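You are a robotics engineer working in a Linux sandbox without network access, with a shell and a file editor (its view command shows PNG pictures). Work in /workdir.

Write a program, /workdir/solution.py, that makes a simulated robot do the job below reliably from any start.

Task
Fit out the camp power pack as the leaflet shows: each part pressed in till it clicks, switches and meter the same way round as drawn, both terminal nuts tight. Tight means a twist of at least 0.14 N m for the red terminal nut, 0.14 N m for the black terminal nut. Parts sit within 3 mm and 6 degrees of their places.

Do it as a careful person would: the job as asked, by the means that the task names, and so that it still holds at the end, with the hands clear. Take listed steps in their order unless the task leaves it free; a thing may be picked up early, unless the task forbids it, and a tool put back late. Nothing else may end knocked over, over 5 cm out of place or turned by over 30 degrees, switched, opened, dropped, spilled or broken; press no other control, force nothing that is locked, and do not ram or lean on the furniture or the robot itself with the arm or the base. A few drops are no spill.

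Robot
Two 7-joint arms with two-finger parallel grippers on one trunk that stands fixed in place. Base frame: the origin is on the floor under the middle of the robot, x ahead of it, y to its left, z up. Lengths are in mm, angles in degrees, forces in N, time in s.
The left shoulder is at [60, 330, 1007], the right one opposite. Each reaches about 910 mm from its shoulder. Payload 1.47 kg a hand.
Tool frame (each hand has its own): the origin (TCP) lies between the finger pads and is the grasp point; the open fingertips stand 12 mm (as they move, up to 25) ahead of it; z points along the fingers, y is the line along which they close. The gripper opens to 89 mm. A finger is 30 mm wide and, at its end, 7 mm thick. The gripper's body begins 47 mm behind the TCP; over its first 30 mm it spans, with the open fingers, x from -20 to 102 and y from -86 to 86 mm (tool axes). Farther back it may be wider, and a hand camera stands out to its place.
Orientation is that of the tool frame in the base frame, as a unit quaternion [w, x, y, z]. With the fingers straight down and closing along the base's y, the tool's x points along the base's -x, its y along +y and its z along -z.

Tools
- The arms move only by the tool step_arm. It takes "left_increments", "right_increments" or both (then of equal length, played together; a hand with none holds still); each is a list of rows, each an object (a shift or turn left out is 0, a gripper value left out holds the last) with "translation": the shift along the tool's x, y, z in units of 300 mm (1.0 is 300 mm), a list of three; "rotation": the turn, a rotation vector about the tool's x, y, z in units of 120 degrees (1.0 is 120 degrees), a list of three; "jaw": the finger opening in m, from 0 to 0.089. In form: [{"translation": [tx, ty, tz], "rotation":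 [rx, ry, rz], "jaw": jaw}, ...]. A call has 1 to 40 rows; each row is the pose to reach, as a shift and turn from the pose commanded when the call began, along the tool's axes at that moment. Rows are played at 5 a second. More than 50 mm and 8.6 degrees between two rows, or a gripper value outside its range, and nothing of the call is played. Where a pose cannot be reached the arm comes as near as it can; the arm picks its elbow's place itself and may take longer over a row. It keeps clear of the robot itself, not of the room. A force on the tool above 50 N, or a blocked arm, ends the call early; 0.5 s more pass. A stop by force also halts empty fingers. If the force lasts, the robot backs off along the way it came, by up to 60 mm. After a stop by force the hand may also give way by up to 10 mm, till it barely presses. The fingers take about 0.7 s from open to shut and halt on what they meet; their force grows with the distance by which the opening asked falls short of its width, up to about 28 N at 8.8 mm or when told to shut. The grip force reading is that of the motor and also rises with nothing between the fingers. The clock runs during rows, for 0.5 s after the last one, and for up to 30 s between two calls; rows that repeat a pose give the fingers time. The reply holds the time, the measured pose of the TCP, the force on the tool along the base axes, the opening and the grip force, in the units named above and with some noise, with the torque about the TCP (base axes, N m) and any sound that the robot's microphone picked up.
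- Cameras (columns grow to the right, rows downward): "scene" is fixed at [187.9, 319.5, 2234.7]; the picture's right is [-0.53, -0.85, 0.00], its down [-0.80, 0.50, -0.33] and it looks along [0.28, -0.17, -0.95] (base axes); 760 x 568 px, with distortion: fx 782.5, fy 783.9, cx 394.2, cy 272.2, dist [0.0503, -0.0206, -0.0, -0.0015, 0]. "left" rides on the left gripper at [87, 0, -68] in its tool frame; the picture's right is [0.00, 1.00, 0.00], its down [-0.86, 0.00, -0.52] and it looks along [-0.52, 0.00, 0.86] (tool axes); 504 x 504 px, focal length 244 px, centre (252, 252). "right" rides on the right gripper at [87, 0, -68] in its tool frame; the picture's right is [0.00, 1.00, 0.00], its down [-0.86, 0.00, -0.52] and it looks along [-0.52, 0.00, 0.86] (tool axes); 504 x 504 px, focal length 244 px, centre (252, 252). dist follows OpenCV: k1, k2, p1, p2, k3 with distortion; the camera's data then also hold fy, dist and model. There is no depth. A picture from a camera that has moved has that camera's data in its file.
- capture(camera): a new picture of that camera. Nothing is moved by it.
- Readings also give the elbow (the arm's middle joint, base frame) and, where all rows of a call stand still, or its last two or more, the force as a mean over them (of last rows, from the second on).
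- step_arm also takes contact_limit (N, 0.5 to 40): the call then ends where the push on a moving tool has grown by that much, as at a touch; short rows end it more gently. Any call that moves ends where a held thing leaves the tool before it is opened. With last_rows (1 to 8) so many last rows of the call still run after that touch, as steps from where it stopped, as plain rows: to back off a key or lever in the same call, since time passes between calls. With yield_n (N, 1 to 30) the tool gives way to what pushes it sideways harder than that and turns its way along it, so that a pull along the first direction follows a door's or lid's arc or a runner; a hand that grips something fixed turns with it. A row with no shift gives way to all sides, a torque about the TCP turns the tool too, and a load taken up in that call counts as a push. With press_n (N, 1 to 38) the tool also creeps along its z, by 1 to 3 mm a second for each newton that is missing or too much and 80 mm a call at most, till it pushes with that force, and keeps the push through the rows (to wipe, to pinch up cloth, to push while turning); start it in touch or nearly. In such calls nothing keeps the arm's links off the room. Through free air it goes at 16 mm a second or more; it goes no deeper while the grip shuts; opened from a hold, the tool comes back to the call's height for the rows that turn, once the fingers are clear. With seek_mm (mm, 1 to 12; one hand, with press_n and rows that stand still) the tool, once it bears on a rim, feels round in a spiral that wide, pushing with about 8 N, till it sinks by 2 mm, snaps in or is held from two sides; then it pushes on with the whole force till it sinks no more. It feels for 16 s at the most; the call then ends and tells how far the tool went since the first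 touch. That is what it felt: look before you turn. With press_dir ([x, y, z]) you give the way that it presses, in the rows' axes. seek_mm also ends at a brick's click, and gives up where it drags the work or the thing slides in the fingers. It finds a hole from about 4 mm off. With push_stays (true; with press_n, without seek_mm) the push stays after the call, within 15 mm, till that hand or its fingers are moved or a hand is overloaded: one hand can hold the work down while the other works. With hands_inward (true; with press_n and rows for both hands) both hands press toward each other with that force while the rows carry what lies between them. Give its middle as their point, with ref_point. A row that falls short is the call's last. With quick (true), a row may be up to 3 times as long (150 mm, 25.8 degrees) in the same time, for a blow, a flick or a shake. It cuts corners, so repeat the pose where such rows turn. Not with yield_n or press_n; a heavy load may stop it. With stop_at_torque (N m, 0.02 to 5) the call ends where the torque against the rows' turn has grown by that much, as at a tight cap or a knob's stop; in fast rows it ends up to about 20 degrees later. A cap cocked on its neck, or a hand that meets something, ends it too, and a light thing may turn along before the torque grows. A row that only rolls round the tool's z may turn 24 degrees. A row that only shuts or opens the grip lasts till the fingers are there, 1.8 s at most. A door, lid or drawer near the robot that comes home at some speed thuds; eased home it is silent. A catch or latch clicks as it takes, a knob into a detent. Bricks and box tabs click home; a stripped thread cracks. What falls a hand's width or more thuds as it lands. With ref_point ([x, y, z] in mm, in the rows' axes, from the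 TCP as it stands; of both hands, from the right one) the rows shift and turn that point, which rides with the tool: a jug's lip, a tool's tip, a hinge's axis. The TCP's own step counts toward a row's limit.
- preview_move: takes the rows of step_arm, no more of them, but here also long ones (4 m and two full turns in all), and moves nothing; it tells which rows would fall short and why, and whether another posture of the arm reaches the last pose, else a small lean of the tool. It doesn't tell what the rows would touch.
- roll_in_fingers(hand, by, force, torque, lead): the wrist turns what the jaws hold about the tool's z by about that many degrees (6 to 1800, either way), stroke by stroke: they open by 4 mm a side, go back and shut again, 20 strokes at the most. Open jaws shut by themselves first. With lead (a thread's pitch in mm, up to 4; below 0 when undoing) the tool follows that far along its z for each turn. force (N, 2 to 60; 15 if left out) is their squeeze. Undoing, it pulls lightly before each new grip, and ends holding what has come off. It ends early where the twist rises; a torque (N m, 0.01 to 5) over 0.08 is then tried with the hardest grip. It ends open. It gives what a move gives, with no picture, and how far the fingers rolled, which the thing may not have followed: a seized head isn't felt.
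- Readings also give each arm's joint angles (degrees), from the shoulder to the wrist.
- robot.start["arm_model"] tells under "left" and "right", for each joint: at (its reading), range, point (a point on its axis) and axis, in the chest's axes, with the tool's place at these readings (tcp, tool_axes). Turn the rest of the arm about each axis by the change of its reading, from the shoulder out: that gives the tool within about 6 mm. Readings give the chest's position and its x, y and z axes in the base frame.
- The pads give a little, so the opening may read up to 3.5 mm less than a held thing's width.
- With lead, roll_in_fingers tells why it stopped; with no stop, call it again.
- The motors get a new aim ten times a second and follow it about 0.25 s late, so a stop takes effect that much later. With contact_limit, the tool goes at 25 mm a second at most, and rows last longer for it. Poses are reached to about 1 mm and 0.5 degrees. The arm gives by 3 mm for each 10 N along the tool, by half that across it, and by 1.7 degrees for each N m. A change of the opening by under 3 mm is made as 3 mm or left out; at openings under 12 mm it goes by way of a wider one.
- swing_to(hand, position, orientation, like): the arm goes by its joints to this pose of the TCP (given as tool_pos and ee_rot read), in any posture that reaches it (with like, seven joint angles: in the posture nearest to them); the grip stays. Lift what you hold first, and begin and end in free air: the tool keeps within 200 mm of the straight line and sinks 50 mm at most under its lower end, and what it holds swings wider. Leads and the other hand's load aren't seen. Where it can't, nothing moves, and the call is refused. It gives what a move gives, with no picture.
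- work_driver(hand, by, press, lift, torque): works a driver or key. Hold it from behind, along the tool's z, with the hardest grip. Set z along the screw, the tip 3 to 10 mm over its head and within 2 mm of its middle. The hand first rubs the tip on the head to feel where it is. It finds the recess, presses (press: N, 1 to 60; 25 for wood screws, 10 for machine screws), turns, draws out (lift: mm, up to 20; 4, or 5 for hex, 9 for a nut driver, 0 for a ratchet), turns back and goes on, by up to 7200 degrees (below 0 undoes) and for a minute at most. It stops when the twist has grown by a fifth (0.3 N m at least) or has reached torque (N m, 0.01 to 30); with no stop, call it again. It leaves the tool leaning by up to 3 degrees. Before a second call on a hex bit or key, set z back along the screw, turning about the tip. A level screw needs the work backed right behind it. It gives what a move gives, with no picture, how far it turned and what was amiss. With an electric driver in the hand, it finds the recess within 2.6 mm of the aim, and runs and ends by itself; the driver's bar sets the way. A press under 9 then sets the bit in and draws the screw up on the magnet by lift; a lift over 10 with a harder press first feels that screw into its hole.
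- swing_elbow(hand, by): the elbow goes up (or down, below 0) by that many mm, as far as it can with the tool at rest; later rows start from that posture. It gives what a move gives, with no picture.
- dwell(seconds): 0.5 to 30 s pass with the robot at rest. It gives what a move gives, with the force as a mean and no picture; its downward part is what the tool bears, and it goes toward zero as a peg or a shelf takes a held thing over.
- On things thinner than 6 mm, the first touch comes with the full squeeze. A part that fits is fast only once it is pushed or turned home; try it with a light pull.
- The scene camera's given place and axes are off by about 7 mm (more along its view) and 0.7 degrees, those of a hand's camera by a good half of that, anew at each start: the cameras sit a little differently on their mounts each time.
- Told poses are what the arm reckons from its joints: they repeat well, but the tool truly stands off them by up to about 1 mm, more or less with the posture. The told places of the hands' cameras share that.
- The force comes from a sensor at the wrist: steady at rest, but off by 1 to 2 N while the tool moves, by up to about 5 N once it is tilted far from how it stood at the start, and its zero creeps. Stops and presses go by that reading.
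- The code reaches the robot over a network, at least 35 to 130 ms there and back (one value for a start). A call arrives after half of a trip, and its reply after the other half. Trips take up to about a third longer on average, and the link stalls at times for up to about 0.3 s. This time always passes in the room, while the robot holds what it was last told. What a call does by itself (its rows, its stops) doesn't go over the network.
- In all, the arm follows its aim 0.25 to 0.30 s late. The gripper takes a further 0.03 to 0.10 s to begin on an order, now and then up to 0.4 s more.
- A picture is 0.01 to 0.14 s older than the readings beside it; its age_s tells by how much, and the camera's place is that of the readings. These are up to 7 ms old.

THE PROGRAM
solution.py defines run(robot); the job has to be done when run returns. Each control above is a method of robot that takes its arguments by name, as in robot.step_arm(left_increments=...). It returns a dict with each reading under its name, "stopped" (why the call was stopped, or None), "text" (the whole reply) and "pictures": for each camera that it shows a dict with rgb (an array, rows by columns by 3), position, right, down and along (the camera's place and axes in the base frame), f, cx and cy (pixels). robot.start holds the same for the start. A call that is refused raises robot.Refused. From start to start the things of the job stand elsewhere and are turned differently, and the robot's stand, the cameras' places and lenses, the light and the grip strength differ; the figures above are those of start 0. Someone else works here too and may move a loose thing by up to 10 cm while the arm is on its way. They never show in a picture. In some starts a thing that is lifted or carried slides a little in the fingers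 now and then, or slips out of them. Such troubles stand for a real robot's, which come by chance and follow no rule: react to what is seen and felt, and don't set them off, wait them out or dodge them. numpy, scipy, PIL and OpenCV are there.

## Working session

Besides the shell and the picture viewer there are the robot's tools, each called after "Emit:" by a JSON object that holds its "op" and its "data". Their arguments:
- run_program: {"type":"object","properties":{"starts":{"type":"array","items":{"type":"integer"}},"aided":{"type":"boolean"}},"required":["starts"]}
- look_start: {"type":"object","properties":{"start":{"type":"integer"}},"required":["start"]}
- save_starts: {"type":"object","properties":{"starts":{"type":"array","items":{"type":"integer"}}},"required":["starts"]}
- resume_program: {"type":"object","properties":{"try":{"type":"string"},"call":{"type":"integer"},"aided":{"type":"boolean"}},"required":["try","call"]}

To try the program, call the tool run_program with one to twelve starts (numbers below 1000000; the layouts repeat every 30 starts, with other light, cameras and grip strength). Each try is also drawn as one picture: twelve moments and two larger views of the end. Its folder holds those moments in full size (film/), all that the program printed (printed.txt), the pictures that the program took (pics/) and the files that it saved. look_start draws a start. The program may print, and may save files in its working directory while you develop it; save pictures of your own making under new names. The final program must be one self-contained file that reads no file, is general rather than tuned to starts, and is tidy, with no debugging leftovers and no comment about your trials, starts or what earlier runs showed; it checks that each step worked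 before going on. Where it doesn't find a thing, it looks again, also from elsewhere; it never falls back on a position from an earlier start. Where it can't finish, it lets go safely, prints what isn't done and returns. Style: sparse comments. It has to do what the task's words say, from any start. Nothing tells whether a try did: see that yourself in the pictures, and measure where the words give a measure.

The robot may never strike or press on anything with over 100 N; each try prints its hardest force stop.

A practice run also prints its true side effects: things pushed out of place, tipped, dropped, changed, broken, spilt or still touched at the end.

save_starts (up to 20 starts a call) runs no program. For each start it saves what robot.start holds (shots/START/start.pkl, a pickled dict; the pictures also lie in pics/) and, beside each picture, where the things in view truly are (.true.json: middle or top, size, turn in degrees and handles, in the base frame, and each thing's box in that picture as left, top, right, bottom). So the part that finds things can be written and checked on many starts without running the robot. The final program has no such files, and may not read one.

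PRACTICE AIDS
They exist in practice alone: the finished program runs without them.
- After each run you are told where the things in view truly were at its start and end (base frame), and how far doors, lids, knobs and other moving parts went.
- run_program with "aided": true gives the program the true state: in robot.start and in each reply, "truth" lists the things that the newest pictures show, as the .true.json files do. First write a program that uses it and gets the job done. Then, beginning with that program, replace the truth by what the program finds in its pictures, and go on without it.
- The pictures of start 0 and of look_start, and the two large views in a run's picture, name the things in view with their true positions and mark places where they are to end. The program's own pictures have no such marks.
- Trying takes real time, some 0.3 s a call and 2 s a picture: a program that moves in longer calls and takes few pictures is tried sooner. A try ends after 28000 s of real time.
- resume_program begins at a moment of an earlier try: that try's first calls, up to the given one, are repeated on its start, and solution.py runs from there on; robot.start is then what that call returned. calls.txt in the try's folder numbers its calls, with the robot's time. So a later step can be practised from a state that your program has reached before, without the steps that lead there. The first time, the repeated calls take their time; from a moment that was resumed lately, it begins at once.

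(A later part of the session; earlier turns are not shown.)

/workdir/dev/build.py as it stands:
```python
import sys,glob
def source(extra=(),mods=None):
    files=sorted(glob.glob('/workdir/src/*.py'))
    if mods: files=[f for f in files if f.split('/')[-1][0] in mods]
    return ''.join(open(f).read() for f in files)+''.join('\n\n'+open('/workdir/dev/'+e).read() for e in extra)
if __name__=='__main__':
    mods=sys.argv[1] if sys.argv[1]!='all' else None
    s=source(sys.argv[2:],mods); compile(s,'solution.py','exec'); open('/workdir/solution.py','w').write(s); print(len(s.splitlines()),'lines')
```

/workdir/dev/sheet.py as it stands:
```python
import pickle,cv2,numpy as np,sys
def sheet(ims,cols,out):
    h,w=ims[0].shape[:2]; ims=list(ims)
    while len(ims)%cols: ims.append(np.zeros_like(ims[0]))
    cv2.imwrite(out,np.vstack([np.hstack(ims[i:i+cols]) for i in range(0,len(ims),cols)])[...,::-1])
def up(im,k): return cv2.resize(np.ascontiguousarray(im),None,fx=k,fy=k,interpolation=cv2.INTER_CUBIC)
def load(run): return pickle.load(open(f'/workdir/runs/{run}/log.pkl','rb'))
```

```bash
cd /workdir; cat src/d_arm.py src/h_move.py
```

```text
# ---------------------------------------------------------------- the arms

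LENS = pose(np.column_stack([EY, (-0.857, 0, -0.515), (-0.515, 0, 0.857)]), (87, 0, -68))
WIDE_OPEN = 88.0
JOINT_STIFFNESS = np.array([1500.0, 1500, 1000, 1000, 1000, 800, 800])


def other(hand):
    return HANDS[hand == "left"]


def tip(opening):
    """How far the fingertips stand ahead of the TCP."""
    return 12.0 + 55.0 * (np.sqrt(1 - ((opening / 2 - 8.2) / 55.0) ** 2) - 0.752)


@functools.lru_cache(maxsize=256)
def hand_blocks(opening, sweep=0.0):
    """The hand in its tool frame, drawn out backward by `sweep`; the pads and their backs come first."""
    h, t = opening / 2, tip(opening)
    finger = [((-15, h, t - 37), (15, h + 7, t)), ((-9, h + 7, t - 37), (9, h + 13.5, t - 9)),
              ((-14, h, t - 72), (14, h + 20, t - 37)), ((-8, h + 20, t - 100), (8, h + 34, t - 45)),
              ((-7, h + 34, t - 100), (7, min(h + 53, 87), t - 57))]
    body = [((-21, -53, -70), (29, 53, -47)), ((-28, -53, -95), (32, 53, -70)), ((-38, -54, -175), (38, 54, -95)),
            ((-55, -17, -119), (-25, 17, -81)), ((72, -18, -99), (111, 18, -63)), ((36, -8, -127), (85, 8, -86)),
            ((-42, -42, -290), (42, 42, -175))]
    flip = np.array([1, -1, 1])
    out = np.array([block(lo * f, hi * f) for lo, hi in np.array(finger) for f in (1, flip)] + [block(*b) for b in body])
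    out[:, 3:, 2] += (-sweep / 2, sweep / 2)
    return out


def beams(a, b, radius):
    """Blocks round the lines from points a to points b."""
    x = unit(b - a)
    y = unit(np.cross(x, (0.02, 0.03, 1.0)))
    half = np.full(a.shape, float(radius))
    half[:, 0] = np.linalg.norm(b - a, axis=1) / 2 + 0.8 * radius
    return np.stack([x, y, np.cross(x, y), (a + b) / 2, half], 1)


class Arm:
    """Kinematics of one arm, for many postures at once."""

    def __init__(self, model, chest):
        self.points, self.axes = np.array(model["point"]) + chest, unit(model["axis"])
        self.at, self.limits = np.array(model["at"]), np.array(model["range"]).T
        self.tool = pose(np.array(model["tool_axes"]).T, np.array(model["tcp"]) + chest)
        self.cross = np.cross(np.eye(3), self.axes[:, None])
        self.shoulder, self.sign = self.points[0], np.sign(self.axes[0, 2])

    def forward(self, q):
        """Tool poses, and a point on each joint's axis with its direction."""
        turn = np.radians(q - self.at)[..., None, None]
        steps = np.tile(np.eye(4), (len(q), 7, 1, 1))
        steps[..., :3, :3] += np.sin(turn) * self.cross + (1 - np.cos(turn)) * (self.cross @ self.cross)
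        steps[..., :3, 3] = self.points - np.einsum("njab,jb->nja", steps[..., :3, :3], self.points)
        for k in range(1, 7):
            steps[:, k] = steps[:, k - 1] @ steps[:, k]
        points = np.einsum("njab,jb->nja", steps[..., :3, :3], self.points) + steps[..., :3, 3]
        return steps[:, 6] @ self.tool, points, np.einsum("njab,jb->nja", steps[..., :3, :3], self.axes)

    def links(self, q):
        """Blocks round the wrist and the forearm."""
        T, points, _ = self.forward(q)
        wrist = points[:, 5]
        on_axis = T[:, :3, 3] + T[:, :3, 2] * ((wrist - T[:, :3, 3]) * T[:, :3, 2]).sum(1, keepdims=True)
        return np.stack([beams(on_axis, wrist, 46), beams(wrist, points[:, 3], 60)], 1)

    def give(self, q):
        """Shift and turn of the tool for each newton on it, along the base's axes."""
        T, points, axes = (a[0] for a in self.forward(q[None]))
        J = np.c_[np.cross(axes, T[:3, 3] - points) / 1000, axes]
        joints = J.T @ (J[:, :3] / JOINT_STIFFNESS[:, None])
        wrist = T[:3, :3] @ np.diag([0.15, 0.15, 0.3]) @ T[:3, :3].T
        return np.vstack([joints[:3] * 1000 + wrist, np.degrees(joints[3:])])

    def apart(self, T):
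        """How far the hand keeps from the other arm's column."""
        ends = np.array([T[:, :3, 3], T[:, :3, 3] - 200 * T[:, :3, 2]]) - self.shoulder * (1, -1, 1)
        return np.linalg.norm(ends[..., :2], axis=2).min(0)

    def seed(self, T):
        to = T[:, :3, 3] - 247 * T[:, :3, 2] - self.shoulder
        q = np.tile([0.0, 10, 0, 95, 0, 70, 0], (len(T), 1))
        q[:, 0] = self.sign * np.degrees(np.arctan2(to[:, 1], to[:, 0]))
        now, _, axes = self.forward(q)
        rest = Rotation.from_matrix(T[:, :3, :3] @ now[:, :3, :3].transpose(0, 2, 1)).as_quat()
        q[:, 6] = wrap(2 * np.degrees(np.arctan2((rest[:, :3] * axes[:, 6]).sum(1), rest[:, 3])))
        return q

    def solve(self, T, seed=None):
        """Postures for tool poses, and the strain of each (infinite where out of reach)."""
        T = np.asarray(T).reshape(-1, 4, 4)
        if not len(T):
            return np.zeros((0, 7)), np.zeros(0)
        q = self.seed(T) if seed is None else np.array(np.broadcast_to(seed, (len(T), 7)), float)
        for k in range(24):
            now, points, axes = self.forward(q)
            miss = np.c_[(T[:, :3, 3] - now[:, :3, 3]) / 300,
                         Rotation.from_matrix(T[:, :3, :3] @ now[:, :3, :3].transpose(0, 2, 1)).as_rotvec()]
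            J = np.concatenate([np.cross(axes, now[:, None, :3, 3] - points) / 300, axes], 2)
            ease = -np.radians(q) * (0, 0, 0.5, 0, 0.2, 0, 0) * (k < 16 and seed is None)
            square = J.transpose(0, 2, 1) @ J + 0.002 * np.eye(6)
            step = ease + (J @ np.linalg.solve(square, (miss - (ease[:, None] @ J)[:, 0])[..., None]))[..., 0]
            q += np.degrees(step) * np.minimum(1, 0.4 / (np.abs(step).max(1, keepdims=True) + 1e-9))
            q[:, 3] = np.maximum(q[:, 3], 27)
            if seed is None:
                q[:, 6] = wrap(q[:, 6])
        spare = np.minimum(q - self.limits[0], self.limits[1] - q).min(1)
        strain = (np.maximum(0, 25 - spare) / 12 + np.maximum(0, 62 - q[:, 3]) / 12 + 3 * ramp(self.apart(T), 330, 250)
                  + np.maximum(0, 25 - q[:, 5]) / 15 + np.abs(q[:, 4]) / 90 + np.abs(q[:, 6]) / 400)
        reached = (np.linalg.norm(miss, axis=1) < 0.003) & (spare > 5) & (q[:, 3] > 32) & (np.abs(q[:, 0]) < 125)
        return q, np.where(reached & (self.apart(T) > 250), strain, np.inf)


class Body:
    """The robot and its latest readings."""

    def __init__(self, robot):
        self.robot, self.now = robot, dict(robot.start)
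        chest = np.array(robot.start["chest position"])
        self.arms = {h: Arm(robot.start["arm_model"][h], chest) for h in HANDS}
        self.cameras = {h: Camera() for h in HANDS}
        self.clicked = False

    def call(self, name, **arguments):
        reply = getattr(self.robot, name)(**arguments)
        self.now.update(reply)
        self.clicked |= bool(re.search(r"heard:.*(snap|click)", reply.get("text", "")))
        return reply

    def tool(self, hand):
        w, x, y, z = self.now[hand + "_ee_rot"]
        return pose(Rotation.from_quat([x, y, z, w]).as_matrix(), self.now[hand + "_tool_pos"])

    def joints(self, hand):
        return np.array(self.now[hand + "_joint angles"], float)

    def opening(self, hand):
        return float(self.now[hand + "_opening"])

    def force(self, hand):
        return np.array(self.now[hand + "_ft_force"], float)

    def blocks(self, hand):
        return np.concatenate([moved(hand_blocks(self.opening(hand)), self.tool(hand)),
                               self.arms[hand].links(self.joints(hand)[None])[0]])

    def play(self, hand, poses, jaw=None, hold=0, **options):
        """Takes the tool through poses, one a row, counted from where it is now."""
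        back = inv(self.tool(hand))
        grip = {} if jaw is None else {"jaw": float(np.clip(jaw, 0, WIDE_OPEN)) / 1000}
        rows = [dict(translation=((back @ T)[:3, 3] / 300).tolist(),
                     rotation=(turn_of((back @ T)[:3, :3]) / 120).tolist(), **grip) for T in poses]
        return self.call("step_arm", **{hand + "_increments": rows + rows[-1:] * hold}, **options)

    def line(self, hand, goal, speed=200.0, hold=0, **options):
        """Moves the tool straight to a pose."""
        start = self.tool(hand)
        distance, turn = gap(start, goal)
        count = int(np.clip(np.ceil(max(distance / speed * 5, turn / 8)), 1, 40 - hold))
        return self.play(hand, [blend(start, goal, k / count) for k in range(1, count + 1)], hold=hold, **options)

    def jaws(self, hand, opening):
        row = {"jaw": float(np.clip(opening, 0, WIDE_OPEN)) / 1000}
        return self.call("step_arm", **{hand + "_increments": [row, row]})

    def swing(self, hand, goal, q):
        x, y, z, w = Rotation.from_matrix(goal[:3, :3]).as_quat().tolist()
        return self.call("swing_to", hand=hand, position=goal[:3, 3].tolist(), orientation=[w, x, y, z],
                         like=[float(a) for a in q])

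    def view(self, hand, reply):
        in_sight = np.concatenate([self.blocks(hand)[:11], self.blocks(other(hand))])
        return View(reply["pictures"][hand], self.cameras[hand], self.tool(hand), in_sight)

    def picture(self, hand):
        self.call("dwell", seconds=0.5)
        return self.view(hand, self.call("capture", camera=hand))


# ---------------------------------------------------------------- getting about

OVER_ALL, ALOFT = TABLE + 42.0, 1130.0


class Mover(Body):
    """Takes the hands from place to place, clear of everything known."""

    def __init__(self, robot):
        super().__init__(robot)
        self.world = World([self.arms[h].shoulder for h in HANDS])
        self.held = dict.fromkeys(HANDS)
        self.hints, self.fallen, self.mislaid, self.balked = [], [], [], {hand: [] for hand in HANDS}

    def beside(self, hand):
        """The other arm and what it holds."""
        far = other(hand)
        load = [moved(self.held[far].blocks(), self.tool(far))] if self.held[far] else []
        return np.concatenate([self.blocks(far)] + load)

    def room(self, hand, T, q, obstacles, opening=None):
        """Clearance of the hand, its load and its arm at poses T with postures q."""
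        load = [self.held[hand].blocks()] if self.held[hand] else []
        blocks = np.concatenate([hand_blocks(opening or self.opening(hand))] + load)
        groups = moved(blocks, np.asarray(T).reshape(-1, 4, 4))
        if q is not None:
            groups = np.concatenate([groups, self.arms[hand].links(q)], 1)
        return clearance(groups, obstacles)

    def raised(self, hand, T, q, level):
        """The pose lifted to a height, drawn in where the arm is stretched, and its posture."""
        rise = level - T[2, 3]
        if rise < 2:
            return T, q
        outward = unit((T[:3, 3] - self.arms[hand].shoulder) * (1, 1, 0))
        poses = [shift(*(rise * (EZ - pull * outward))) @ T for pull in (0, 0.25, 0.6, -0.3)]
        postures, strain = self.arms[hand].solve(poses, q)
        best = np.argmin(strain + (0, 0.5, 1, 1))
        return (poses[best], postures[best]) if np.isfinite(strain[best]) else (None, None)

    def route(self, hand, goal, q, margin=20.0):
        """Lowest way to a pose: straight up, a swing of the joints, straight down."""
        arm, start = self.arms[hand], self.tool(hand)
        coarse, fine = (np.concatenate([self.world.obstacles(floor=z), self.beside(hand)]) for z in (OVER_ALL, TABLE))
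        low, high = sorted((start[2, 3], goal[2, 3]))
        for level in np.r_[np.arange(low, high, 45), high + np.array([0, 30, 60, 100, 150, 210, 280])]:
            up, q_up = self.raised(hand, start, self.joints(hand), level)
            over, q_over = self.raised(hand, goal, q, level)
            if up is None or over is None:
                continue
            path = np.linspace(q_up, q_over, 3 + int(np.abs(q_over - q_up).max() / 3))
            T = arm.forward(path)[0]
            astray = np.linalg.norm(T[:, :3, 3] - np.linspace(up[:3, 3], over[:3, 3], len(T)), axis=1).max()
            if astray > 190 or T[:, 2, 3].min() < min(up[2, 3], over[2, 3]) - 45:
                continue
            if arm.apart(T).min() < 240 or self.room(hand, T, path, coarse).min() < margin:
                continue
            legs = [self.room(hand, [blend(a, b, t) for t in np.linspace(0, 1, 9)], None, fine)
                    for a, b in ((start, up), (goal, over))]
            if all(leg.min() > min(leg[0], 4) - 1 for leg in legs):
                return up, over, q_over
        return None

    def travel(self, hand, goal, q=None):
        if q is None:
            q, strain = (a[0] for a in self.arms[hand].solve(goal))
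            if not np.isfinite(strain):
                raise Blocked("out of reach")
        if max(gap(self.tool(hand), goal)) < 1:
            return
        way = self.route(hand, goal, q)
        if way is None:
            self.by_way_of_home(hand, q)
            way = self.route(hand, goal, q)
        if way is None:
            self.balked[hand].append(goal)
            raise Blocked("no free way")
        self.follow(hand, *way)
        if gap(way[1], goal)[0] > 1:
            self.go(hand, goal)

    def follow(self, hand, up, over, q):
        if gap(self.tool(hand), up)[0] > 1:
            self.go(hand, up)
        for share in (1.0, 0.5, 1.0, 0.5, 1.0):
            posture = self.joints(hand) + share * (q - self.joints(hand))
            goal = over if share == 1 else self.arms[hand].forward(posture[None])[0][0]
            try:
                self.check(hand, self.swing(hand, goal, posture), goal)
            except self.robot.Refused:
                continue
            if share == 1:
                return
        self.balked[hand].append(over)
        raise Blocked("the arm refused the swing")

    def by_way_of_home(self, hand, toward):
        """Goes to a roomy posture halfway, for moves that no single swing makes."""
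        arm = self.arms[hand]
        for share, (q2, q4) in itertools.product((0.5, 0.0), ((0, 95), (-20, 115), (-15, 85))):
            middle = self.joints(hand) + share * (toward - self.joints(hand))
            q = np.array([middle[0] + middle[2], q2, 0, q4, 0, 180 - q2 - q4, middle[6]])
            way = self.route(hand, arm.forward(q[None])[0][0], q)
            if way is not None:
                return self.follow(hand, *way)

    def check(self, hand, reply, goal=None):
        """Raises Trouble if the hand has lost hold of its load or has not got to the goal."""
        hold = self.held[hand]
        if hold and (self.opening(hand) < hold.width - 4 or "left the tool" in (reply["stopped"] or "")):
            self.jaws(hand, 0)
            if self.opening(hand) > 4:
                hold.width = self.opening(hand)
                raise Trouble(f"the {hold.thing} turned in the fingers")
            self.held[hand] = None
            self.fallen.append((hold.thing, self.tool(hand)[:3, 3]))
            self.jaws(hand, 8)
            raise Trouble(f"the {hold.thing} slipped out of the fingers")
        if goal is not None and (reply["stopped"] or np.any(np.array(gap(self.tool(hand), goal)) > (6, 3))):
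            self.balked[hand].append(goal)
            raise Blocked(f"the {hand} arm stopped short")

    def go(self, hand, goal, speed=200.0, **options):
        self.check(hand, self.line(hand, goal, speed, **options), goal)

    def park(self, hand):
        arm = self.arms[hand]
        side = np.sign(arm.shoulder[1])
        home = pose(tool_axes(56 * side), arm.shoulder * (1, 1, 0) + (190, 280 * side, 1060))
        if gap(self.tool(hand), home)[0] > 20:
            try:
                self.travel(hand, home)
            except Blocked:
                self.untangle(hand, home)
                self.travel(hand, home)

    def untangle(self, hand, home):
        """Goes up high, where the robot may find its own way to a plain posture."""
        self.check(hand, self.line(hand, shift(z=max(ALOFT - self.tool(hand)[2, 3], 0)) @ self.tool(hand), 100))
        for goal in (self.tool(hand), shift(z=ALOFT - home[2, 3]) @ home) if self.tool(hand)[2, 3] > ALOFT - 50 else ():
            with contextlib.suppress(self.robot.Refused):
                self.check(hand, self.swing(hand, goal, self.arms[hand].solve(goal)[0][0]))

    def look(self, hand, target, distance, sides, tilts=(31, 15, 0)):
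        """Takes a picture of a spot from the first of these ways that is open."""
        poses = []
        for tilt, side in itertools.product(tilts, sides):
            R = tool_axes(side, tilt)
            poses.append(pose(R, target - R @ (LENS[:3, 3] + distance * LENS[:3, 2])))
        q, strain = self.arms[hand].solve(poses)
        obstacles = np.concatenate([self.world.obstacles(None, OVER_ALL), self.beside(hand)])
        free = self.room(hand, poses, q, obstacles, WIDE_OPEN) > 22
        for k in np.argsort(strain + 0.25 * np.arange(len(poses)))[:12]:
            if free[k] and np.isfinite(strain[k]):
                try:
                    self.travel(hand, poses[k], q[k])
                except Blocked:
                    continue
                if not self.held[hand] and self.opening(hand) < 70:
                    self.jaws(hand, WIDE_OPEN)
                return self.picture(hand)
        return None
```

```bash
cd /workdir; grep -nE "^ +(579|580|581|582|583|584|585) " runs/030_start39/trace.txt; grep -E "^ *(58[0-4])\b" runs/030_start39/calls.txt | cut -c1-600; cat dev/log.py; cat dev/off.py
```

```text
697:   579 [913|1212]  l  p=[452.5, 462.3, 767.4] f=[0.0, 0.4, -0.2] o=26.0/28.0 q=[-22, 12, 3, 141, -2, 28, -40]  
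698:   580 [914|1214]  l  p=[451.7, 461.8, 812.8] f=[0.3, 0.2, -0.4] o=26.0/27.7 q=[-22, 5, 3, 140, -1, 35, -40]  
700:   581 [915|1215]  l  p=[451.3, 462.0, 845.9] f=[0.2, 0.0, -0.2] o=26.0/28.3 q=[-22, 0, 3, 139, -1, 41, -41]  
701:   582 [917|1217] swing l  p=[633.8, 101.0, 855.6] f=[-1.4, 3.7, 0.0] o=26.0/27.6 q=[14, 27, 4, 104, 21, 37, -59] stopped (left hand): the force on the tool passed its limit at 394 N (the readings are from after the stop); the commanded pose is now the measured one 
704:   583 [918|1219]  l  p=[633.8, 101.2, 855.5] f=[-1.2, 3.0, 0.8] o=26.0/27.6 q=[14, 27, 5, 104, 22, 37, -60]  
705:   584 [920|1222]  l {'contact_limit': 12.0} p=[634.5, 102.8, 890.7] f=[0.5, 0.4, -0.1] o=26.0/28.6 q=[14, 24, 4, 103, 20, 42, -58]  
709:   585 [922|1226] swing l  p=[465.4, -115.1, 890.9] f=[0.3, 0.1, 0.2] o=26.0/28.0 q=[48, 29, -1, 90, 0, 61, -133]  
580 914.0 s step_arm
581 915.0 s step_arm
582 916.6 s swing_to
583 917.8 s step_arm
584 919.8 s step_arm
import pickle, time
LOG = []
T0 = time.time()
_call = Body.call
TRACE = open("trace.txt", "w", buffering=1)
CALLS = [0]
np.set_printoptions(suppress=True, precision=2, linewidth=200)


def note(*a):
    print(*a, file=TRACE)


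def _logged(self, name, **arguments):
    try:
        reply = _call(self, name, **arguments)
    except self.robot.Refused as e:
        note("REFUSED", name, e)
        raise
    CALLS[0] += 1
    if name == "capture":
        picture = dict(reply["pictures"][arguments["camera"]])
        picture["rgb"] = cv2.imencode(".png", picture["rgb"])[1].tobytes()
        LOG.append((arguments["camera"], picture, {k: v for k, v in self.now.items() if k not in ("pictures", "text")}))
        note(f"   {CALLS[0]} picture #{len(LOG) - 1} {arguments['camera']}")
    elif name != "dwell":
        hand = arguments.get("hand") or ("left" if "left_increments" in arguments else "right")
        extra = {k: v for k, v in arguments.items() if not k.endswith("increments") and k not in ("hand", "camera", "position", "orientation", "like", "press_dir")}
        text = [l for l in reply.get("text", "").splitlines() if not l.startswith(("left", "right", "time_s", "chest", "truth", "stop"))]
        rest = {k: v for k, v in reply.items() if not k.startswith(("left_", "right_", "time_s", "chest", "truth", "text", "pictures", "stopped"))}
        note(f"   {CALLS[0]} [{self.now['time_s']:.0f}|{time.time() - T0:.0f}] {'' if name == 'step_arm' else name[:5]} {hand[0]} {extra or ''} p={self.now[hand + '_tool_pos']} f={self.now[hand + '_ft_force']} "
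             f"o={self.now[hand + '_opening']}/{self.now[hand + '_gripper_force']} q={np.round(self.joints(hand)).astype(int).tolist()} {'TOUCH' if 'as much as was asked' in (reply['stopped'] or '') else reply['stopped'] or ''} {' | '.join(text)[:500]}")
    return reply


Body.call = _logged


def save_log():
    pickle.dump(LOG, open("log.pkl", "wb"))
    print("real time", round(time.time() - T0))
from build import *; from geo import start, truth; import time, pickle, sys, glob
from sheet import sheet, up
exec(source())
np.set_printoptions(suppress=True,precision=2,linewidth=170)
def load_views(run,body=None):
    n=int(run.split('start')[1]); s=start(n%30)
    class R: start=s
    b=body or Mover(R); vs=[]
    for hand,pic,now in pickle.load(open(f'/workdir/runs/{run}/log.pkl','rb')):
        pic=dict(pic); pic['rgb']=cv2.imdecode(np.frombuffer(pic['rgb'],np.uint8),1); b.now.update(now)
        v=View(pic,b.cameras[hand],b.tool(hand),np.concatenate([b.blocks(hand)[:11],b.blocks(other(hand))])); v.hand=hand; v.now=now; vs.append(v)
    return b,vs
def overlay(v,items,k=2,crop=None):
    im=up(v.rgb,k).copy()
    for shape,T,paint in items:
        for p in Outline(v,shape,T,paint).uv: cv2.circle(im,tuple(np.round(((p+.5)*k-.5)*16).astype(int)),10,(0,255,255),-1,cv2.LINE_AA,4)
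    if crop is not None:
        c=np.clip(v.project(crop[0]).round().astype(int),crop[1],504-crop[1]); h=crop[1]
        im=im[(c[1]-h)*k:(c[1]+h)*k,(c[0]-h)*k:(c[0]+h)*k]
    return im
def lying(kind, xy, yaw, rest=0):
    T = kind.rests[rest]
    h = heading(T[:3, 2]) if abs(T[2, 2]) < 0.9 else 0
    return pose(rot(EZ, yaw - h), (*xy, TABLE)) @ T
def true_things(n):
    out=[]
    for t in truth(n%30):
        w=t['name'].split()
        kind,col={'fuse':(FUSE,w[0]),'module':(SWITCH,w[0]),'relay':(RELAY,'grey'),'meter':(METER,'white'),'outlet':(USB,'blue') if w[0]=='usb' else (LIGHTER,'black')}[w[-1]]
        out.append(Thing(kind,col,lying(kind,t['centre'][:2],t['yaw']+(180 if t['tilt']>45 else 0))))
    return out
def surveyed(run):
    import os
    b,vs=load_views(run); n=int(run.split('start')[1]); f=f'/tmp/cal_{run}.pkl'
    half=len(vs)//2
    if not os.path.exists(f):
        pack=pickle.load(open('/workdir/dev/packs.pkl','rb'))[n%30]; cal=vs[0:4]+vs[half:half+4]
        pack=calibrate([vs[0],vs[half]],pack,(6,4,3)); pack=calibrate(cal,pack,(10,7,5,3,2,1.5))
        pickle.dump((pack,{h:b.cameras[h].offset for h in HANDS}),open(f,'wb'))
    pack,off=pickle.load(open(f,'rb')); b.world.pack=pack
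    for h in HANDS:
        b.cameras[h].offset=off[h]; px=[]
        for v in vs:
            if v.hand==h:
                v.nudge=np.zeros(3); v.update()
                g=np.stack(np.meshgrid(np.arange(-560,560,10.),np.arange(-180,200,10.),-85.),-1).reshape(-1,3)
                uv=v.project(apply(pack,g)); uv=uv[v.inside(uv,4)].round().astype(int); hid=v.hidden|v.mask([apply(pack,PACK.points)],4)
                uv=uv[~hid[uv[:,1],uv[:,0]]]; px.append(v.rgb[uv[:,1],uv[:,0]])
        b.cameras[h].grey=np.median(np.vstack(px),0)
    for v in vs: v.update()
    return b,vs
def prepared(run):
    b,vs=surveyed(run); w=b.world; learn_grey(vs,w.pack); w.table,w.leaflet,_=find_table(vs,w.pack); return b,vs
def compare(things,n):
    errs=[]; bad=[]
    for t in true_things(n):
        c=[x for x in things if np.linalg.norm(x.middle[:2]-t.middle[:2])<15]
        if len(c)!=1 or c[0].kind is not t.kind or c[0].colour!=t.colour or abs(c[0].pose[2,2]-t.pose[2,2])>.2: bad.append((str(t),[str(x) for x in c],t.middle.round())); continue
        x=c[0]; d=x.middle[:2]-t.middle[:2]
        if t.kind.turns and t.pose[2,2]>.9: a=wrap((heading(x.pose[:3,0])-heading(t.pose[:3,0]))*t.kind.turns)/t.kind.turns
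        elif t.kind.turns: a=wrap(heading(x.pose[:3,2])-heading(t.pose[:3,2]))
        else: a=0
        errs.append((np.linalg.norm(d),abs(a),str(t)))
    return errs,bad
KINDS={k.name:k for k,_ in STOCK}
def load_world(n,w=None):
    d=pickle.load(open(f'/workdir/dev/worlds/{n%30}.pkl','rb')); things=[]
    for k,c,T,f in d['things']:
        t=Thing(KINDS[k],c,T); t.fit=f; things.append(t)
    if w is not None: w.pack,w.leaflet,w.table,w.things=d['pack'],d['leaflet'],d['table'],things
    return things
def crops(sights,t,count=3,size=200,text=None):
    out=[]
    for s in best_sights(sights,t.middle,30,count=count):
        v=s.view; h=int(np.clip(1.9*t.kind.radius*v.f/np.linalg.norm(t.middle-v.eye),16,200)); k=size/(2*h)
        c=np.clip(v.project(t.middle).round().astype(int),h,504-h); im=np.clip(s.image*170,0,255).astype(np.uint8); im[s.hidden]=im[s.hidden]*(.7,.7,1)
        im=cv2.resize(im[c[1]-h:c[1]+h,c[0]-h:c[0]+h],(size,size),interpolation=cv2.INTER_CUBIC)
        for p in Outline(v,t.kind.shape,t.pose,t.colour).uv: cv2.circle(im,tuple(np.round(((p-c+h+.5)*k-.5)*16).astype(int)),9,(0,255,255),-1,cv2.LINE_AA,4)
        cv2.putText(im,text or f'{t} {t.fit:.2f}',(2,14),0,.45,(255,255,0),1); out.append(im)
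    return out+[np.zeros((size,size,3),np.uint8)]*(count-len(out))
def restore(m,s):
    w=m.world; w.pack,w.leaflet,w.table=s['pack'],s['leaflet'],s['table']; m.site=s['site']
    def th(e):
        t=Thing(KINDS[e[0]],e[1],e[2]); t.fitted=e[3]; return t
    w.things=[th(e) for e in s['things']]
    m.held={h:(Hold(th(s['held'][h][0]),*s['held'][h][1:]) if h in s['held'] else None) for h in HANDS}
    for h in HANDS: m.cameras[h].offset,m.cameras[h].grey=s['cameras'][h]
_cache={}
def moment(run,k,count=1):
    """job in the state at picture k; views k-count+1..k"""
    if run not in _cache: _cache.clear(); _cache[run]=[pickle.load(open(f'/workdir/runs/{run}/{f}.pkl','rb')) for f in ('log','states')]
    L,S=_cache[run]; n=int(run.split('start')[1])
    class R: start=start(n%30)
    try: R.start={**R.start,**S['model']}
    except KeyError: pass
    m=Job(R); restore(m,S[k]); vs=[]
    for hand,pic,now in L[k-count+1:k+1]:
        pic=dict(pic); pic['rgb']=cv2.imdecode(np.frombuffer(pic['rgb'],np.uint8),1); m.now.update(now)
        v=m.view(hand,dict(pictures={hand:pic})); v.hand=hand; vs.append(v)
    return m,vs
def crop_at(v,P,h,size=250,lines=(),text=''):
    k=size/(2*h); c=np.clip(v.project(P).round().astype(int),h,504-h); im=np.clip(v.image*165,0,255).astype(np.uint8)
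    im=cv2.resize(im[c[1]-h:c[1]+h,c[0]-h:c[0]+h],(size,size),interpolation=cv2.INTER_CUBIC)
    for o in lines:
        o.search(2.0)
        for p,w,off in zip(o.uv,o.weight,o.offset): cv2.circle(im,tuple(np.round(((p-c+h+.5)*k-.5)*16).astype(int)),12,(0,255,255) if w>.3 and abs(off)<1 else (255,0,255),-1,cv2.LINE_AA,4)
    im=np.ascontiguousarray(im[::-1,::-1]); cv2.putText(im,text,(2,14),0,.45,(255,255,0),1); return im
def held_crop(m,v,hand,ground='table',text='',size=250):
    hold=m.held[hand]; T=m.tool(hand)@hold.pose; shape=hold.thing.kind.shape
    screens=np.concatenate([m.blocks(h)[:13] for h in HANDS]+[moved(PACK.blocks[:1],m.world.pack)])
    o=Outline(v,shape,T,hold.thing.colour,ground=ground,screens=screens); mid=apply(T,shape.middle)
    return crop_at(v,mid,int(min(250,1.5*hold.thing.kind.radius*v.f/np.linalg.norm(mid-v.eye))),size,[o],text+f' {o.support():.2f}')
```

```bash
cd /workdir; cat src/g_world.py src/k_hands.py
```

```text
# ---------------------------------------------------------------- what stands where

class Trouble(Exception):
    """A step did not work out."""


class Blocked(Trouble):
    """An arm cannot get where it is to go."""


class Lost(Trouble):
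    """A part cannot be found."""


class Thing:
    """A loose thing, or a part that has been fitted."""

    def __init__(self, kind, colour, T):
        self.kind, self.colour, self.pose = kind, colour, T
        self.fitted, self.fit, self.share = False, 0.0, 0.0

    def __str__(self):
        return f"{self.colour} {self.kind.name}"

    @property
    def middle(self):
        return apply(self.pose, self.kind.shape.middle)

    @property
    def rest(self):
        return int(np.argmax([rest[2, :3] @ self.pose[2, :3] for rest in self.kind.rests]))

    @property
    def upright(self):
        return self.kind.rests[self.rest][2, 2] > 0.9

    def blocks(self):
        return moved(self.kind.shape.blocks, self.pose)

    def bodies(self):
        return [apply(self.pose, s.points) for s in self.kind.shape.solids if not s.flat]


class Hold:
    """A thing in a hand: its pose in the tool frame, the opening that holds it, and how it would rest."""

    def __init__(self, thing, T, width, rest):
        self.thing, self.pose, self.width, self.rest = thing, T, width, rest

    def blocks(self):
        return moved(self.thing.kind.shape.blocks, self.pose)


class World:
    """The table, the pack, the leaflet and the things round them, as last seen."""

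    def __init__(self, shoulders):
        self.pack = self.leaflet = self.table = None
        self.things = []
        self.columns = np.array([block((x - 62, y - 62, TABLE), (x + 62, y + 62, z + 50)) for x, y, z in shoulders])

    def loose(self):
        return [t for t in self.things if not t.fitted]

    def within(self, P):
        """How far points lie inside the table's edge."""
        outline = np.float32(self.table[:, :2])
        return np.array([cv2.pointPolygonTest(outline, (float(x), float(y)), True) for x, y, _ in P])

    def on_pack(self, spot):
        x, y, z = apply(inv(self.pack), spot)
        return abs(x) < 165 and abs(y) < 105 and z > -10

    def in_doubt(self, thing):
        """True for a thing on the pack whose pose the pictures do not quite bear out."""
        return self.on_pack(thing.middle) and thing.fit < 0.55

    def face(self):
        """The corners of the pack's face, convex bodies that hide it, and its holes."""
        holes = [s for s in PACK.solids[1:] if s.flat and s.colour in ("hole", "black")]
        return (apply(self.pack, corners((-160, -100, 0), (160, 100, 0))),
                [apply(self.pack, s.points) for s in PACK.solids[1:] if s not in holes] + self.fitted_bodies(),
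                [apply(self.pack, s.points) for s in holes])

    def fitted_bodies(self):
        return [body for t in self.things if t.fitted for body in t.bodies()]

    def fixtures(self):
        """Convex bodies that hide the table."""
        sheet = apply(self.leaflet, corners((-218, -4, -3), (218, 300, 0)))
        under = apply(self.leaflet, corners((-218, 0, 0), (218, 430, 0))) * (1, 1, 0) + TABLE * EZ
        case = apply(self.pack, corners((-162, -102, -PACK_HEIGHT), (162, 102, 0)))
        return [np.vstack([sheet, under]), case, *block_corners(moved(PACK.blocks[1:], self.pack)), *self.fitted_bodies()]

    def obstacles(self, skip=None, floor=TABLE):
        """Blocks for all that stands in the way, but for a thing or a list of things."""
        skip = skip if isinstance(skip, list) else [skip]
        if self.pack is None:
            return np.concatenate([[block((-500, -2000, 0), (2000, 2000, 1005))], self.columns])
        out = [[block((-500, -2000, 0), (2000, 2000, floor))], self.columns, moved(PACK.blocks, self.pack)]
        if self.leaflet is None:
            out.append(moved(block((-420, 180, -85), (420, 700, 180))[None], self.pack))
        else:
            out.append(moved(block((-222, -4, -12), (222, 305, 4))[None], self.leaflet))
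        return np.concatenate(out + [t.blocks() for t in self.things if t not in skip])


# ---------------------------------------------------------------- taking, passing and laying down

class Handler(Watcher):
    """Takes things from the table, passes them between the hands and lays them down."""

    def __init__(self, robot):
        super().__init__(robot)
        self.zero = {h: self.force(h) for h in HANDS}

    def load(self, hand):
        return self.force(hand) - self.zero[hand]

    def bear(self, hand, force):
        """Moves the arm's aim so that the tool pushes straight down with a force."""
        step = self.arms[hand].give(self.joints(hand)) @ (self.load(hand) * (0.7, 0.7, 1) - force * EZ)
        tool = self.tool(hand)
        goal = pose(rotvec(np.radians(step[3:])) @ tool[:3, :3], tool[:3, 3] + step[:3])
        self.check(hand, self.play(hand, [blend(tool, goal, 0.5), goal], hold=1))

    def unload(self, hand, limit=3.5):
        for _ in range(3):
            if np.linalg.norm(self.load(hand)) > limit:
                self.bear(hand, 0.0)

    def feel(self, hand, goal, limit=4.0):
        """Moves gently toward a pose; True if the tool touched something on the way."""
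        reply = self.line(hand, goal, 25, contact_limit=limit)
        self.check(hand, reply)
        return bool(reply["stopped"])

    def lower(self, hand, depth):
        return self.feel(hand, shift(z=-depth) @ self.tool(hand))

    def rise(self, hand, height):
        self.check(hand, self.line(hand, shift(z=height) @ self.tool(hand), 100))

    def pull_out(self, hand):
        """Draws the hand and what it holds straight up; False if that is fast."""
        self.unload(hand)
        fast = self.feel(hand, shift(z=35) @ self.tool(hand), 12.0)
        self.unload(hand)
        return not fast

    def open_to(self, hand, opening):
        change = abs(self.opening(hand) - opening)
        if 1.2 < change < 3.5:
            self.jaws(hand, opening + 8)
        if change > 1.2:
            self.jaws(hand, opening)

    def grip(self, hand, thing, grasp, slack=0.0):
        """Comes in along the fingers and shuts them; returns where the thing then sits in them."""
        goal, self.zero[hand] = thing.pose @ grasp.pose, self.force(hand)
        opening, snug, fault = self.opening(hand), grasp.snug and not slack, None
        self.go(hand, goal @ shift(z=-45), 100)
        if self.feel(hand, goal, 5.0) and gap(self.tool(hand), goal)[0] > 2.5 + slack:
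            fault = "met something on their way to"
        else:
            miss = (inv(self.tool(hand)) @ goal)[:3, 3] * (1, 0, 1)
            self.jaws(hand, grasp.width - 12 if snug else 0)
            if (grasp.width - 3.5 if snug else 5) < self.opening(hand) < grasp.width + 3.5 + slack:
                return shift(*miss) @ inv(grasp.pose)
            self.jaws(hand, opening)
        self.line(hand, goal @ shift(z=-STAND_OFF), 100)
        self.balked[hand].append(goal)
        raise Trouble(f"the fingers {fault or 'did not close as expected on'} the {thing}")

    def let_go(self, hand, play):
        """Opens the fingers; returns the thing, with the pose that it is left in."""
        hold, self.held[hand] = self.held[hand], None
        hold.thing.pose = self.tool(hand) @ hold.pose
        self.jaws(hand, hold.width + play)
        return hold.thing

    def close_in(self, kind, colour):
        """Brings a hand before the thing that is to be taken next, until a picture bears out the plan."""
        stay, looked, searched = None, False, False
        for _ in range(8):
            things = self.candidates(kind, colour)
            plan = self.plan(things, stay)
            if isinstance(plan, Slide) or not np.isfinite(plan.cost):
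                if looked and plan.thing:
                    return plan
                if looked and (searched or not self.missing()):
                    raise Trouble(f"there is no way to take the {colour} {kind.name}")
                if looked:
                    self.search(*self.missing()[-1])
                    searched = True
                    continue
                thing = plan.thing or things[0]
                self.look_at(thing.middle, 190, 160, thing)
                stay, looked = None, True
                continue
            hand, thing, before = plan.hand, plan.thing, plan.pose
            self.park(other(hand))
            self.open_to(hand, plan.opening)
            self.travel(hand, before @ shift(z=-STAND_OFF), plan.q)
            label = str(thing)
            if thing not in self.review([self.picture(hand)], thing.middle, target=thing) or str(thing) != label:
                if thing in self.world.things and thing not in self.look_at(thing.middle, 190, 130, thing):
                    self.forget(thing)
                elif thing in self.world.things and str(thing) == label and np.all(np.array(gap(plan.pose, before)) < (3, 5)):
                    self.park(other(hand))
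                    self.travel(hand, plan.pose @ shift(z=-STAND_OFF), plan.q)
                    return plan
                stay = None
                continue
            change = np.array(gap(plan.pose, before))
            if stay and np.all(change < (1, 2)) or np.all(change < (8, 10)) and np.isfinite(
                    self.rate(hand, [plan.pose], plan.opening, margin=-0.5)[1][0]):
                return plan
            stay = hand
        raise Trouble(f"the {colour} {kind.name} is not where it seemed to be")

    def fetch(self, kind, colour):
        """Lifts a part, moving it or others about first where that is needed; returns the hand."""
        for _ in range(9):
            plan = self.close_in(kind, colour)
            if self.world.on_pack(plan.thing.middle):
                self.known = {}
            if isinstance(plan, Slide):
                self.slide(plan)
                continue
            self.take(plan)
            if plan.target is None:
                return plan.hand
            self.lay_down(plan.hand, plan.target)
        raise Trouble(f"the {colour} {kind.name} cannot be brought within reach")

    def slide(self, plan):
        hand, thing, start, origin = plan.hand, plan.thing, plan.start, plan.thing.middle
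        if plan.means == "stick":
            self.stick_hand = hand
            try:
                self.fetch(COVER, "clear")
            finally:
                self.stick_hand = None
        else:
            self.jaws(hand, 0)
        self.park(other(hand))
        self.travel(hand, shift(z=35) @ start)
        self.zero[hand] = self.force(hand)
        landed = self.lower(hand, 52) and self.tool(hand)[2, 3] < start[2, 3] + 5
        if landed:
            self.play(hand, [shift(z=-2.0 if plan.means == "drag" else 2.2) @ self.tool(hand)], hold=1)
            before = self.tool(hand)[:3, 3]
            self.feel(hand, shift(*plan.move) @ self.tool(hand), 10.0)
            gone = (self.tool(hand)[:3, 3] - before) @ unit(plan.move) - 9 * (plan.means != "drag")
            thing.pose = shift(*(max(gone, 0) * unit(plan.move))) @ thing.pose
            if plan.means != "drag":
                self.line(hand, shift(*(-6 * unit(plan.move))) @ self.tool(hand))
        self.rise(hand, 50)
        if self.held[hand]:
            self.set_aside(hand)
        if thing not in self.look_at(thing.middle, 220, 160, thing) and thing in self.world.things:
            self.forget(thing)
        if np.linalg.norm(thing.middle - origin) < 15:
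            self.balked[hand].append(start)

    def take(self, plan):
        hand, thing, on_pack = plan.hand, plan.thing, self.world.on_pack(plan.thing.middle)
        in_hand = self.grip(hand, thing, plan.grasp, 9.0 * self.world.in_doubt(thing))
        self.world.things.remove(thing)
        self.held[hand] = Hold(thing, in_hand, plan.grasp.width if plan.grasp.snug and not on_pack else self.opening(hand),
                               thing.kind.rests[thing.rest])
        if on_pack and not self.pull_out(hand):
            self.balked[hand].append(plan.pose)
            raise Trouble(f"the {thing} does not come off the pack")
        self.rise(hand, 10 if on_pack else 45)

    def lay_down(self, hand, target):
        """Sets what a hand holds on the table at a pose, and looks how it lies."""
        hold = self.held[hand]
        self.travel(hand, shift(z=50) @ target @ inv(hold.pose))
        view = self.picture(hand)
        self.check(hand, self.now)
        self.review([view], target[:3, 3])
        self.has_slid(hand, view)
        self.locate(hand, view)
        if clearance(moved(hold.thing.kind.shape.blocks, target[None]), self.world.obstacles(floor=TABLE - 100))[0] < 6:
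            raise Trouble("the spot on the table is taken")
        self.zero[hand] = self.force(hand)
        self.lower(hand, 68)
        thing = self.let_go(hand, PLAY[0])
        thing.pose = pose(target[:3, :3], (*thing.pose[:2, 3], target[2, 3]))
        self.world.things.append(thing)
        self.go(hand, self.tool(hand) @ shift(z=-STAND_OFF), 100)
        self.review([self.picture(hand)], thing.middle, target=thing)

    def set_aside(self, hand):
        """Lays down what a hand holds, wherever there is room."""
        hold = self.held[hand]
        hold.thing.pose = self.tool(hand) @ hold.pose
        spots, cost = self.free_spots(hold.thing)
        cost = cost + self.far_from(hand, spots) + self.far_from(other(hand), spots) / 3
        R = tool_axes(0) @ hold.pose[:3, :3]
        P = hold.thing.kind.shape.points @ R.T
        for rest, lift in itertools.product((hold.rest, pose(R, -np.r_[P.mean(0)[:2], P[:, 2].min()])), (0, 5, 15)):
            poses, total = self.berths(hold.thing, rest, spots, cost)
            total = total + self.rate(hand, shift(z=lift) @ poses @ inv(hold.pose), hold.width + PLAY[0])[1]
            if np.isfinite(total).any():
                return self.lay_down(hand, poses[np.argmin(total)])
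        raise Trouble(f"there is no room for the {hold.thing}")

    def hand_over(self, giver):
        """Passes a part that is held by its foot to the other hand, which takes it by its head."""
        taker, hold = other(giver), self.held[giver]
        thing, last = hold.thing, None
        for _ in range(4):
            cost, grasp, X, q = self.passing(giver, thing.kind, inv(hold.pose), hold.width, last is not None)
            if not np.isfinite(cost):
                raise Trouble(f"there is no way to hand over the {thing}")
            stand_off = X @ grasp.pose @ shift(z=-STAND_OFF)
            if last is not None and np.all(np.array(gap(stand_off, last)) < (6, 7)):
                break
            if q is not None:
                self.park(taker)
                self.travel(giver, X @ inv(hold.pose), q[giver])
            self.open_to(taker, grasp.width + 12)
            self.travel(taker, stand_off, q and q[taker])
            own, view = self.picture(giver), self.picture(taker)
            self.check(giver, self.now)
            self.has_slid(giver, own)
            self.locate(giver, own)
            self.locate(giver, view, sigma=(1.3, 1.3, 1.3, 0.5, 0.5, 0.5))
            if thing.kind is SWITCH:
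                self.read_switch(giver, view)
            last = stand_off
        else:
            raise Trouble(f"the {thing} does not stay put in the fingers")
        thing.pose = self.tool(giver) @ hold.pose
        self.held[taker] = Hold(thing, self.grip(taker, thing, grasp), grasp.width, pose())
        self.let_go(giver, 8)
        self.go(giver, self.tool(giver) @ shift(z=-STAND_OFF), 100)
        self.check(taker, self.now)

    def read_switch(self, hand, view):
        """Tells from a switch's face which way round it is, and its colour."""
        hold = self.held[hand]
        T = self.tool(hand) @ hold.pose
        patch = np.array([(x, y, 29.5) for x in np.linspace(-3, 3, 5) for y in np.linspace(-3, 3, 9)])
        ends = [view.read(view.project(apply(T, patch + (0, y, 0)))[None])[0] for y in (7.5, -7.5, 0)]
        white = [np.sort(rgb.min(1) / rgb.max(1))[-12:].mean() for rgb in ends[:2]]
        if abs(white[0] - white[1]) < 0.12:
            raise Trouble("the switch's mark is not to be seen")
        if white[1] > white[0]:
            hold.pose = hold.pose @ pose(rot(EZ, 180))
            hold.rest = hold.rest @ pose(rot(EZ, 180))
        like = likeness(ends[2][None])
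        colour = max(by_kind(STOCK)[SWITCH], key=lambda name: like[name].mean())
        if colour != hold.thing.colour and like[colour].mean() > 0.3:
            hold.thing.colour = colour
            raise Trouble(f"this is the {colour} switch")
```

```bash
cd /workdir/dev; export OMP_NUM_THREADS=1 OPENBLAS_NUM_THREADS=1; cat x_trace.py | head -120; sed -n 1,400p ../src/i_plan.py | grep -n "def " 
```

```text
import traceback


def _wrap(cls, name, before=None, after=None):
    inner = getattr(cls, name)

    def outer(self, *a, **k):
        if before:
            note(before(self, *a, **k))
        t0 = time.process_time()
        try:
            out = inner(self, *a, **k)
        except Trouble as e:
            note(f"TROUBLE in {name}: {e}")
            raise
        except Exception as e:
            if not getattr(e, "noted", False):
                note("CRASH", traceback.format_exc())
            e.noted = True
            raise
        if after:
            note(after(self, out, *a, **k), f"({time.process_time() - t0:.1f}s)")
        return out
    setattr(cls, name, outer)


def _d(A, B):
    D = inv(A) @ B
    return f"{D[:3, 3].round(1)} {turn_of(D[:3, :3]).round(1)}"


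STATES = {}


def _state(m):
    w = m.world
    th = lambda t: (t.kind.name, t.colour, t.pose.copy(), t.fitted)
    return dict(pack=w.pack, leaflet=w.leaflet, table=w.table, things=[th(t) for t in w.things], site=m.site,
                held={h: (th(x.thing), x.pose.copy(), x.width, x.rest) for h, x in m.held.items() if x},
                cameras={h: (c.offset.copy(), c.grey) for h, c in m.cameras.items()})


def _step(m, kind, colour, x, y):
    STATES[f"call{CALLS[0]}"] = _state(m)
    return f"STEP {[s[2:] for s in STEPS].index((x, y))} {colour} {kind.name} call {CALLS[0]} t={m.now['time_s']:.0f}"


def _pic(m, out, hand):
    STATES[len(LOG) - 1] = _state(m)
    return ""


_picture = Body.picture


def _picture2(self, hand):
    out = _picture(self, hand)
    _pic(self, out, hand)
    return out


Body.picture = _picture2
_wrap(Job, "step", _step)
_wrap(Planner, "plan", None, lambda m, p, *a: f"PLAN {p.cost:.1f} {p.thing} {p.hand} " + (f"SLIDE {p.means} {p.thing.middle.round()} by {p.move.round()}" if isinstance(p, Slide) else f"at {p.thing.middle.round()} lean {angle(p.pose[:3, 2], -EZ):.0f} w{p.grasp.width:.0f} o{p.opening:.0f} snug={p.grasp.snug} to {None if p.target is None else p.target[:3, 3].round()}" if p.thing else ""))
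_confirm = Watcher.confirm


def _confirm2(self, sights, thing, closely):
    before = thing.pose
    out = _confirm(self, sights, thing, closely)
    if closely or thing not in self.world.things or gap(before, thing.pose)[0] > 2.5:
        note(f"CONFIRM{'*' * closely} {thing} {out} {'' if thing in self.world.things else 'GONE'} fit {thing.fit:.2f} moved {(thing.pose - before)[:2, 3].round(1)} {gap(before, thing.pose)[1]:.1f}")
    return out


Watcher.confirm = _confirm2
_discover = discover


def discover(*a):
    out = _discover(*a)
    if out:
        note("DISCOVER", len(out), [f"{t} {t.middle.round()} r{t.rest} {t.fit:.2f}" for t in out] if len(out) < 6 else "")
    return out


_locate = Watcher.locate


def _locate2(self, hand, *a, **k):
    before = self.held[hand].pose
    out = _locate(self, hand, *a, **k)
    D = self.held[hand].pose @ inv(before)
    middle = self.held[hand].thing.kind.shape.middle
    note(f"LOCATE 0 {(apply(self.held[hand].pose, middle) - apply(before, middle)).round(1)} {turn_of(D[:3, :3]).round(1)}")
    return out


Watcher.locate = _locate2
_marks = Watcher.read_marks


def _marks2(self, hand, view):
    before = self.held[hand].pose
    _marks(self, hand, view)
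    note(f"MARKS {turn_of(before[:3, :3].T @ self.held[hand].pose[:3, :3])[2]:.1f}")


Watcher.read_marks = _marks2
_wrap(Watcher, "search", lambda m, k, c: f"SEARCH {c} {k.name}" if (k, c) in m.missing() else "")
_wrap(Watcher, "take_stock", None, lambda m, o, *a: f"STOCK missing {[(k.name, c) for k, c in m.missing()]}")
_wrap(Watcher, "sight_pack", None, lambda m, o, *a: f"PACK {o[1]:.2f} {_d(m.world.pack, o[0])}")
_wrap(Fitter, "sits_low", None, lambda m, o, *a: f"LOW {o}")
_wrap(Handler, "pull_out", None, lambda m, o, *a: f"PULL_OUT {o}")
_slid = Watcher.has_slid


def _slid2(self, hand, view):
    before = self.held[hand].pose
    out = _slid(self, hand, view)
12:def mouth(kind):
20:    def __init__(self, robot):
24:    def aim_at(self, x, y):
27:    def remembered(self, key, work):
32:    def rate(self, hand, poses, openings, skip=None, margin=0.0, back=STAND_OFF):
53:    def detour(self, hand, poses):
57:    def seating(self, hand, kind, grasps, widths, short=0.0):
67:    def strokes(q, cost):
73:    def head_costs(self, hand, kind):
79:    def station(self, grasps, openings):
101:    def stations(self):
112:    def passing(self, giver, kind, grasp, width, stay=False):
137:    def leads(self, hand, thing, every_way=True):
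150:    def picks(self, hand, thing, grasps, stay):
165:    def direct_plan(self, thing, stay=None):
181:    def any_picks(self, thing, stay=None):
192:    def far_from(self, hand, spots):
197:    def free_spots(self, thing):
208:    def berths(self, thing, rest, spots, cost):
219:    def shift_plan(self, thing, stay=None, aside=None):
254:    def clearing_plan(self, thing):
268:    def havens(self, thing):
293:    def drag_poses(thing, way):
305:    def push_poses(thing, way, stick):
322:    def stick_cost(self, hand):
329:    def slide_plan(self, thing):
354:    def plan(self, things, stay=None):
370:def by_cost(plan):
377:    def __init__(self, cost, thing=None, hand=None, grasp=None, opening=None, q=None, target=None):
382:    def pose(self):
389:    def __init__(self, cost, thing, hand, means, start, move):
```

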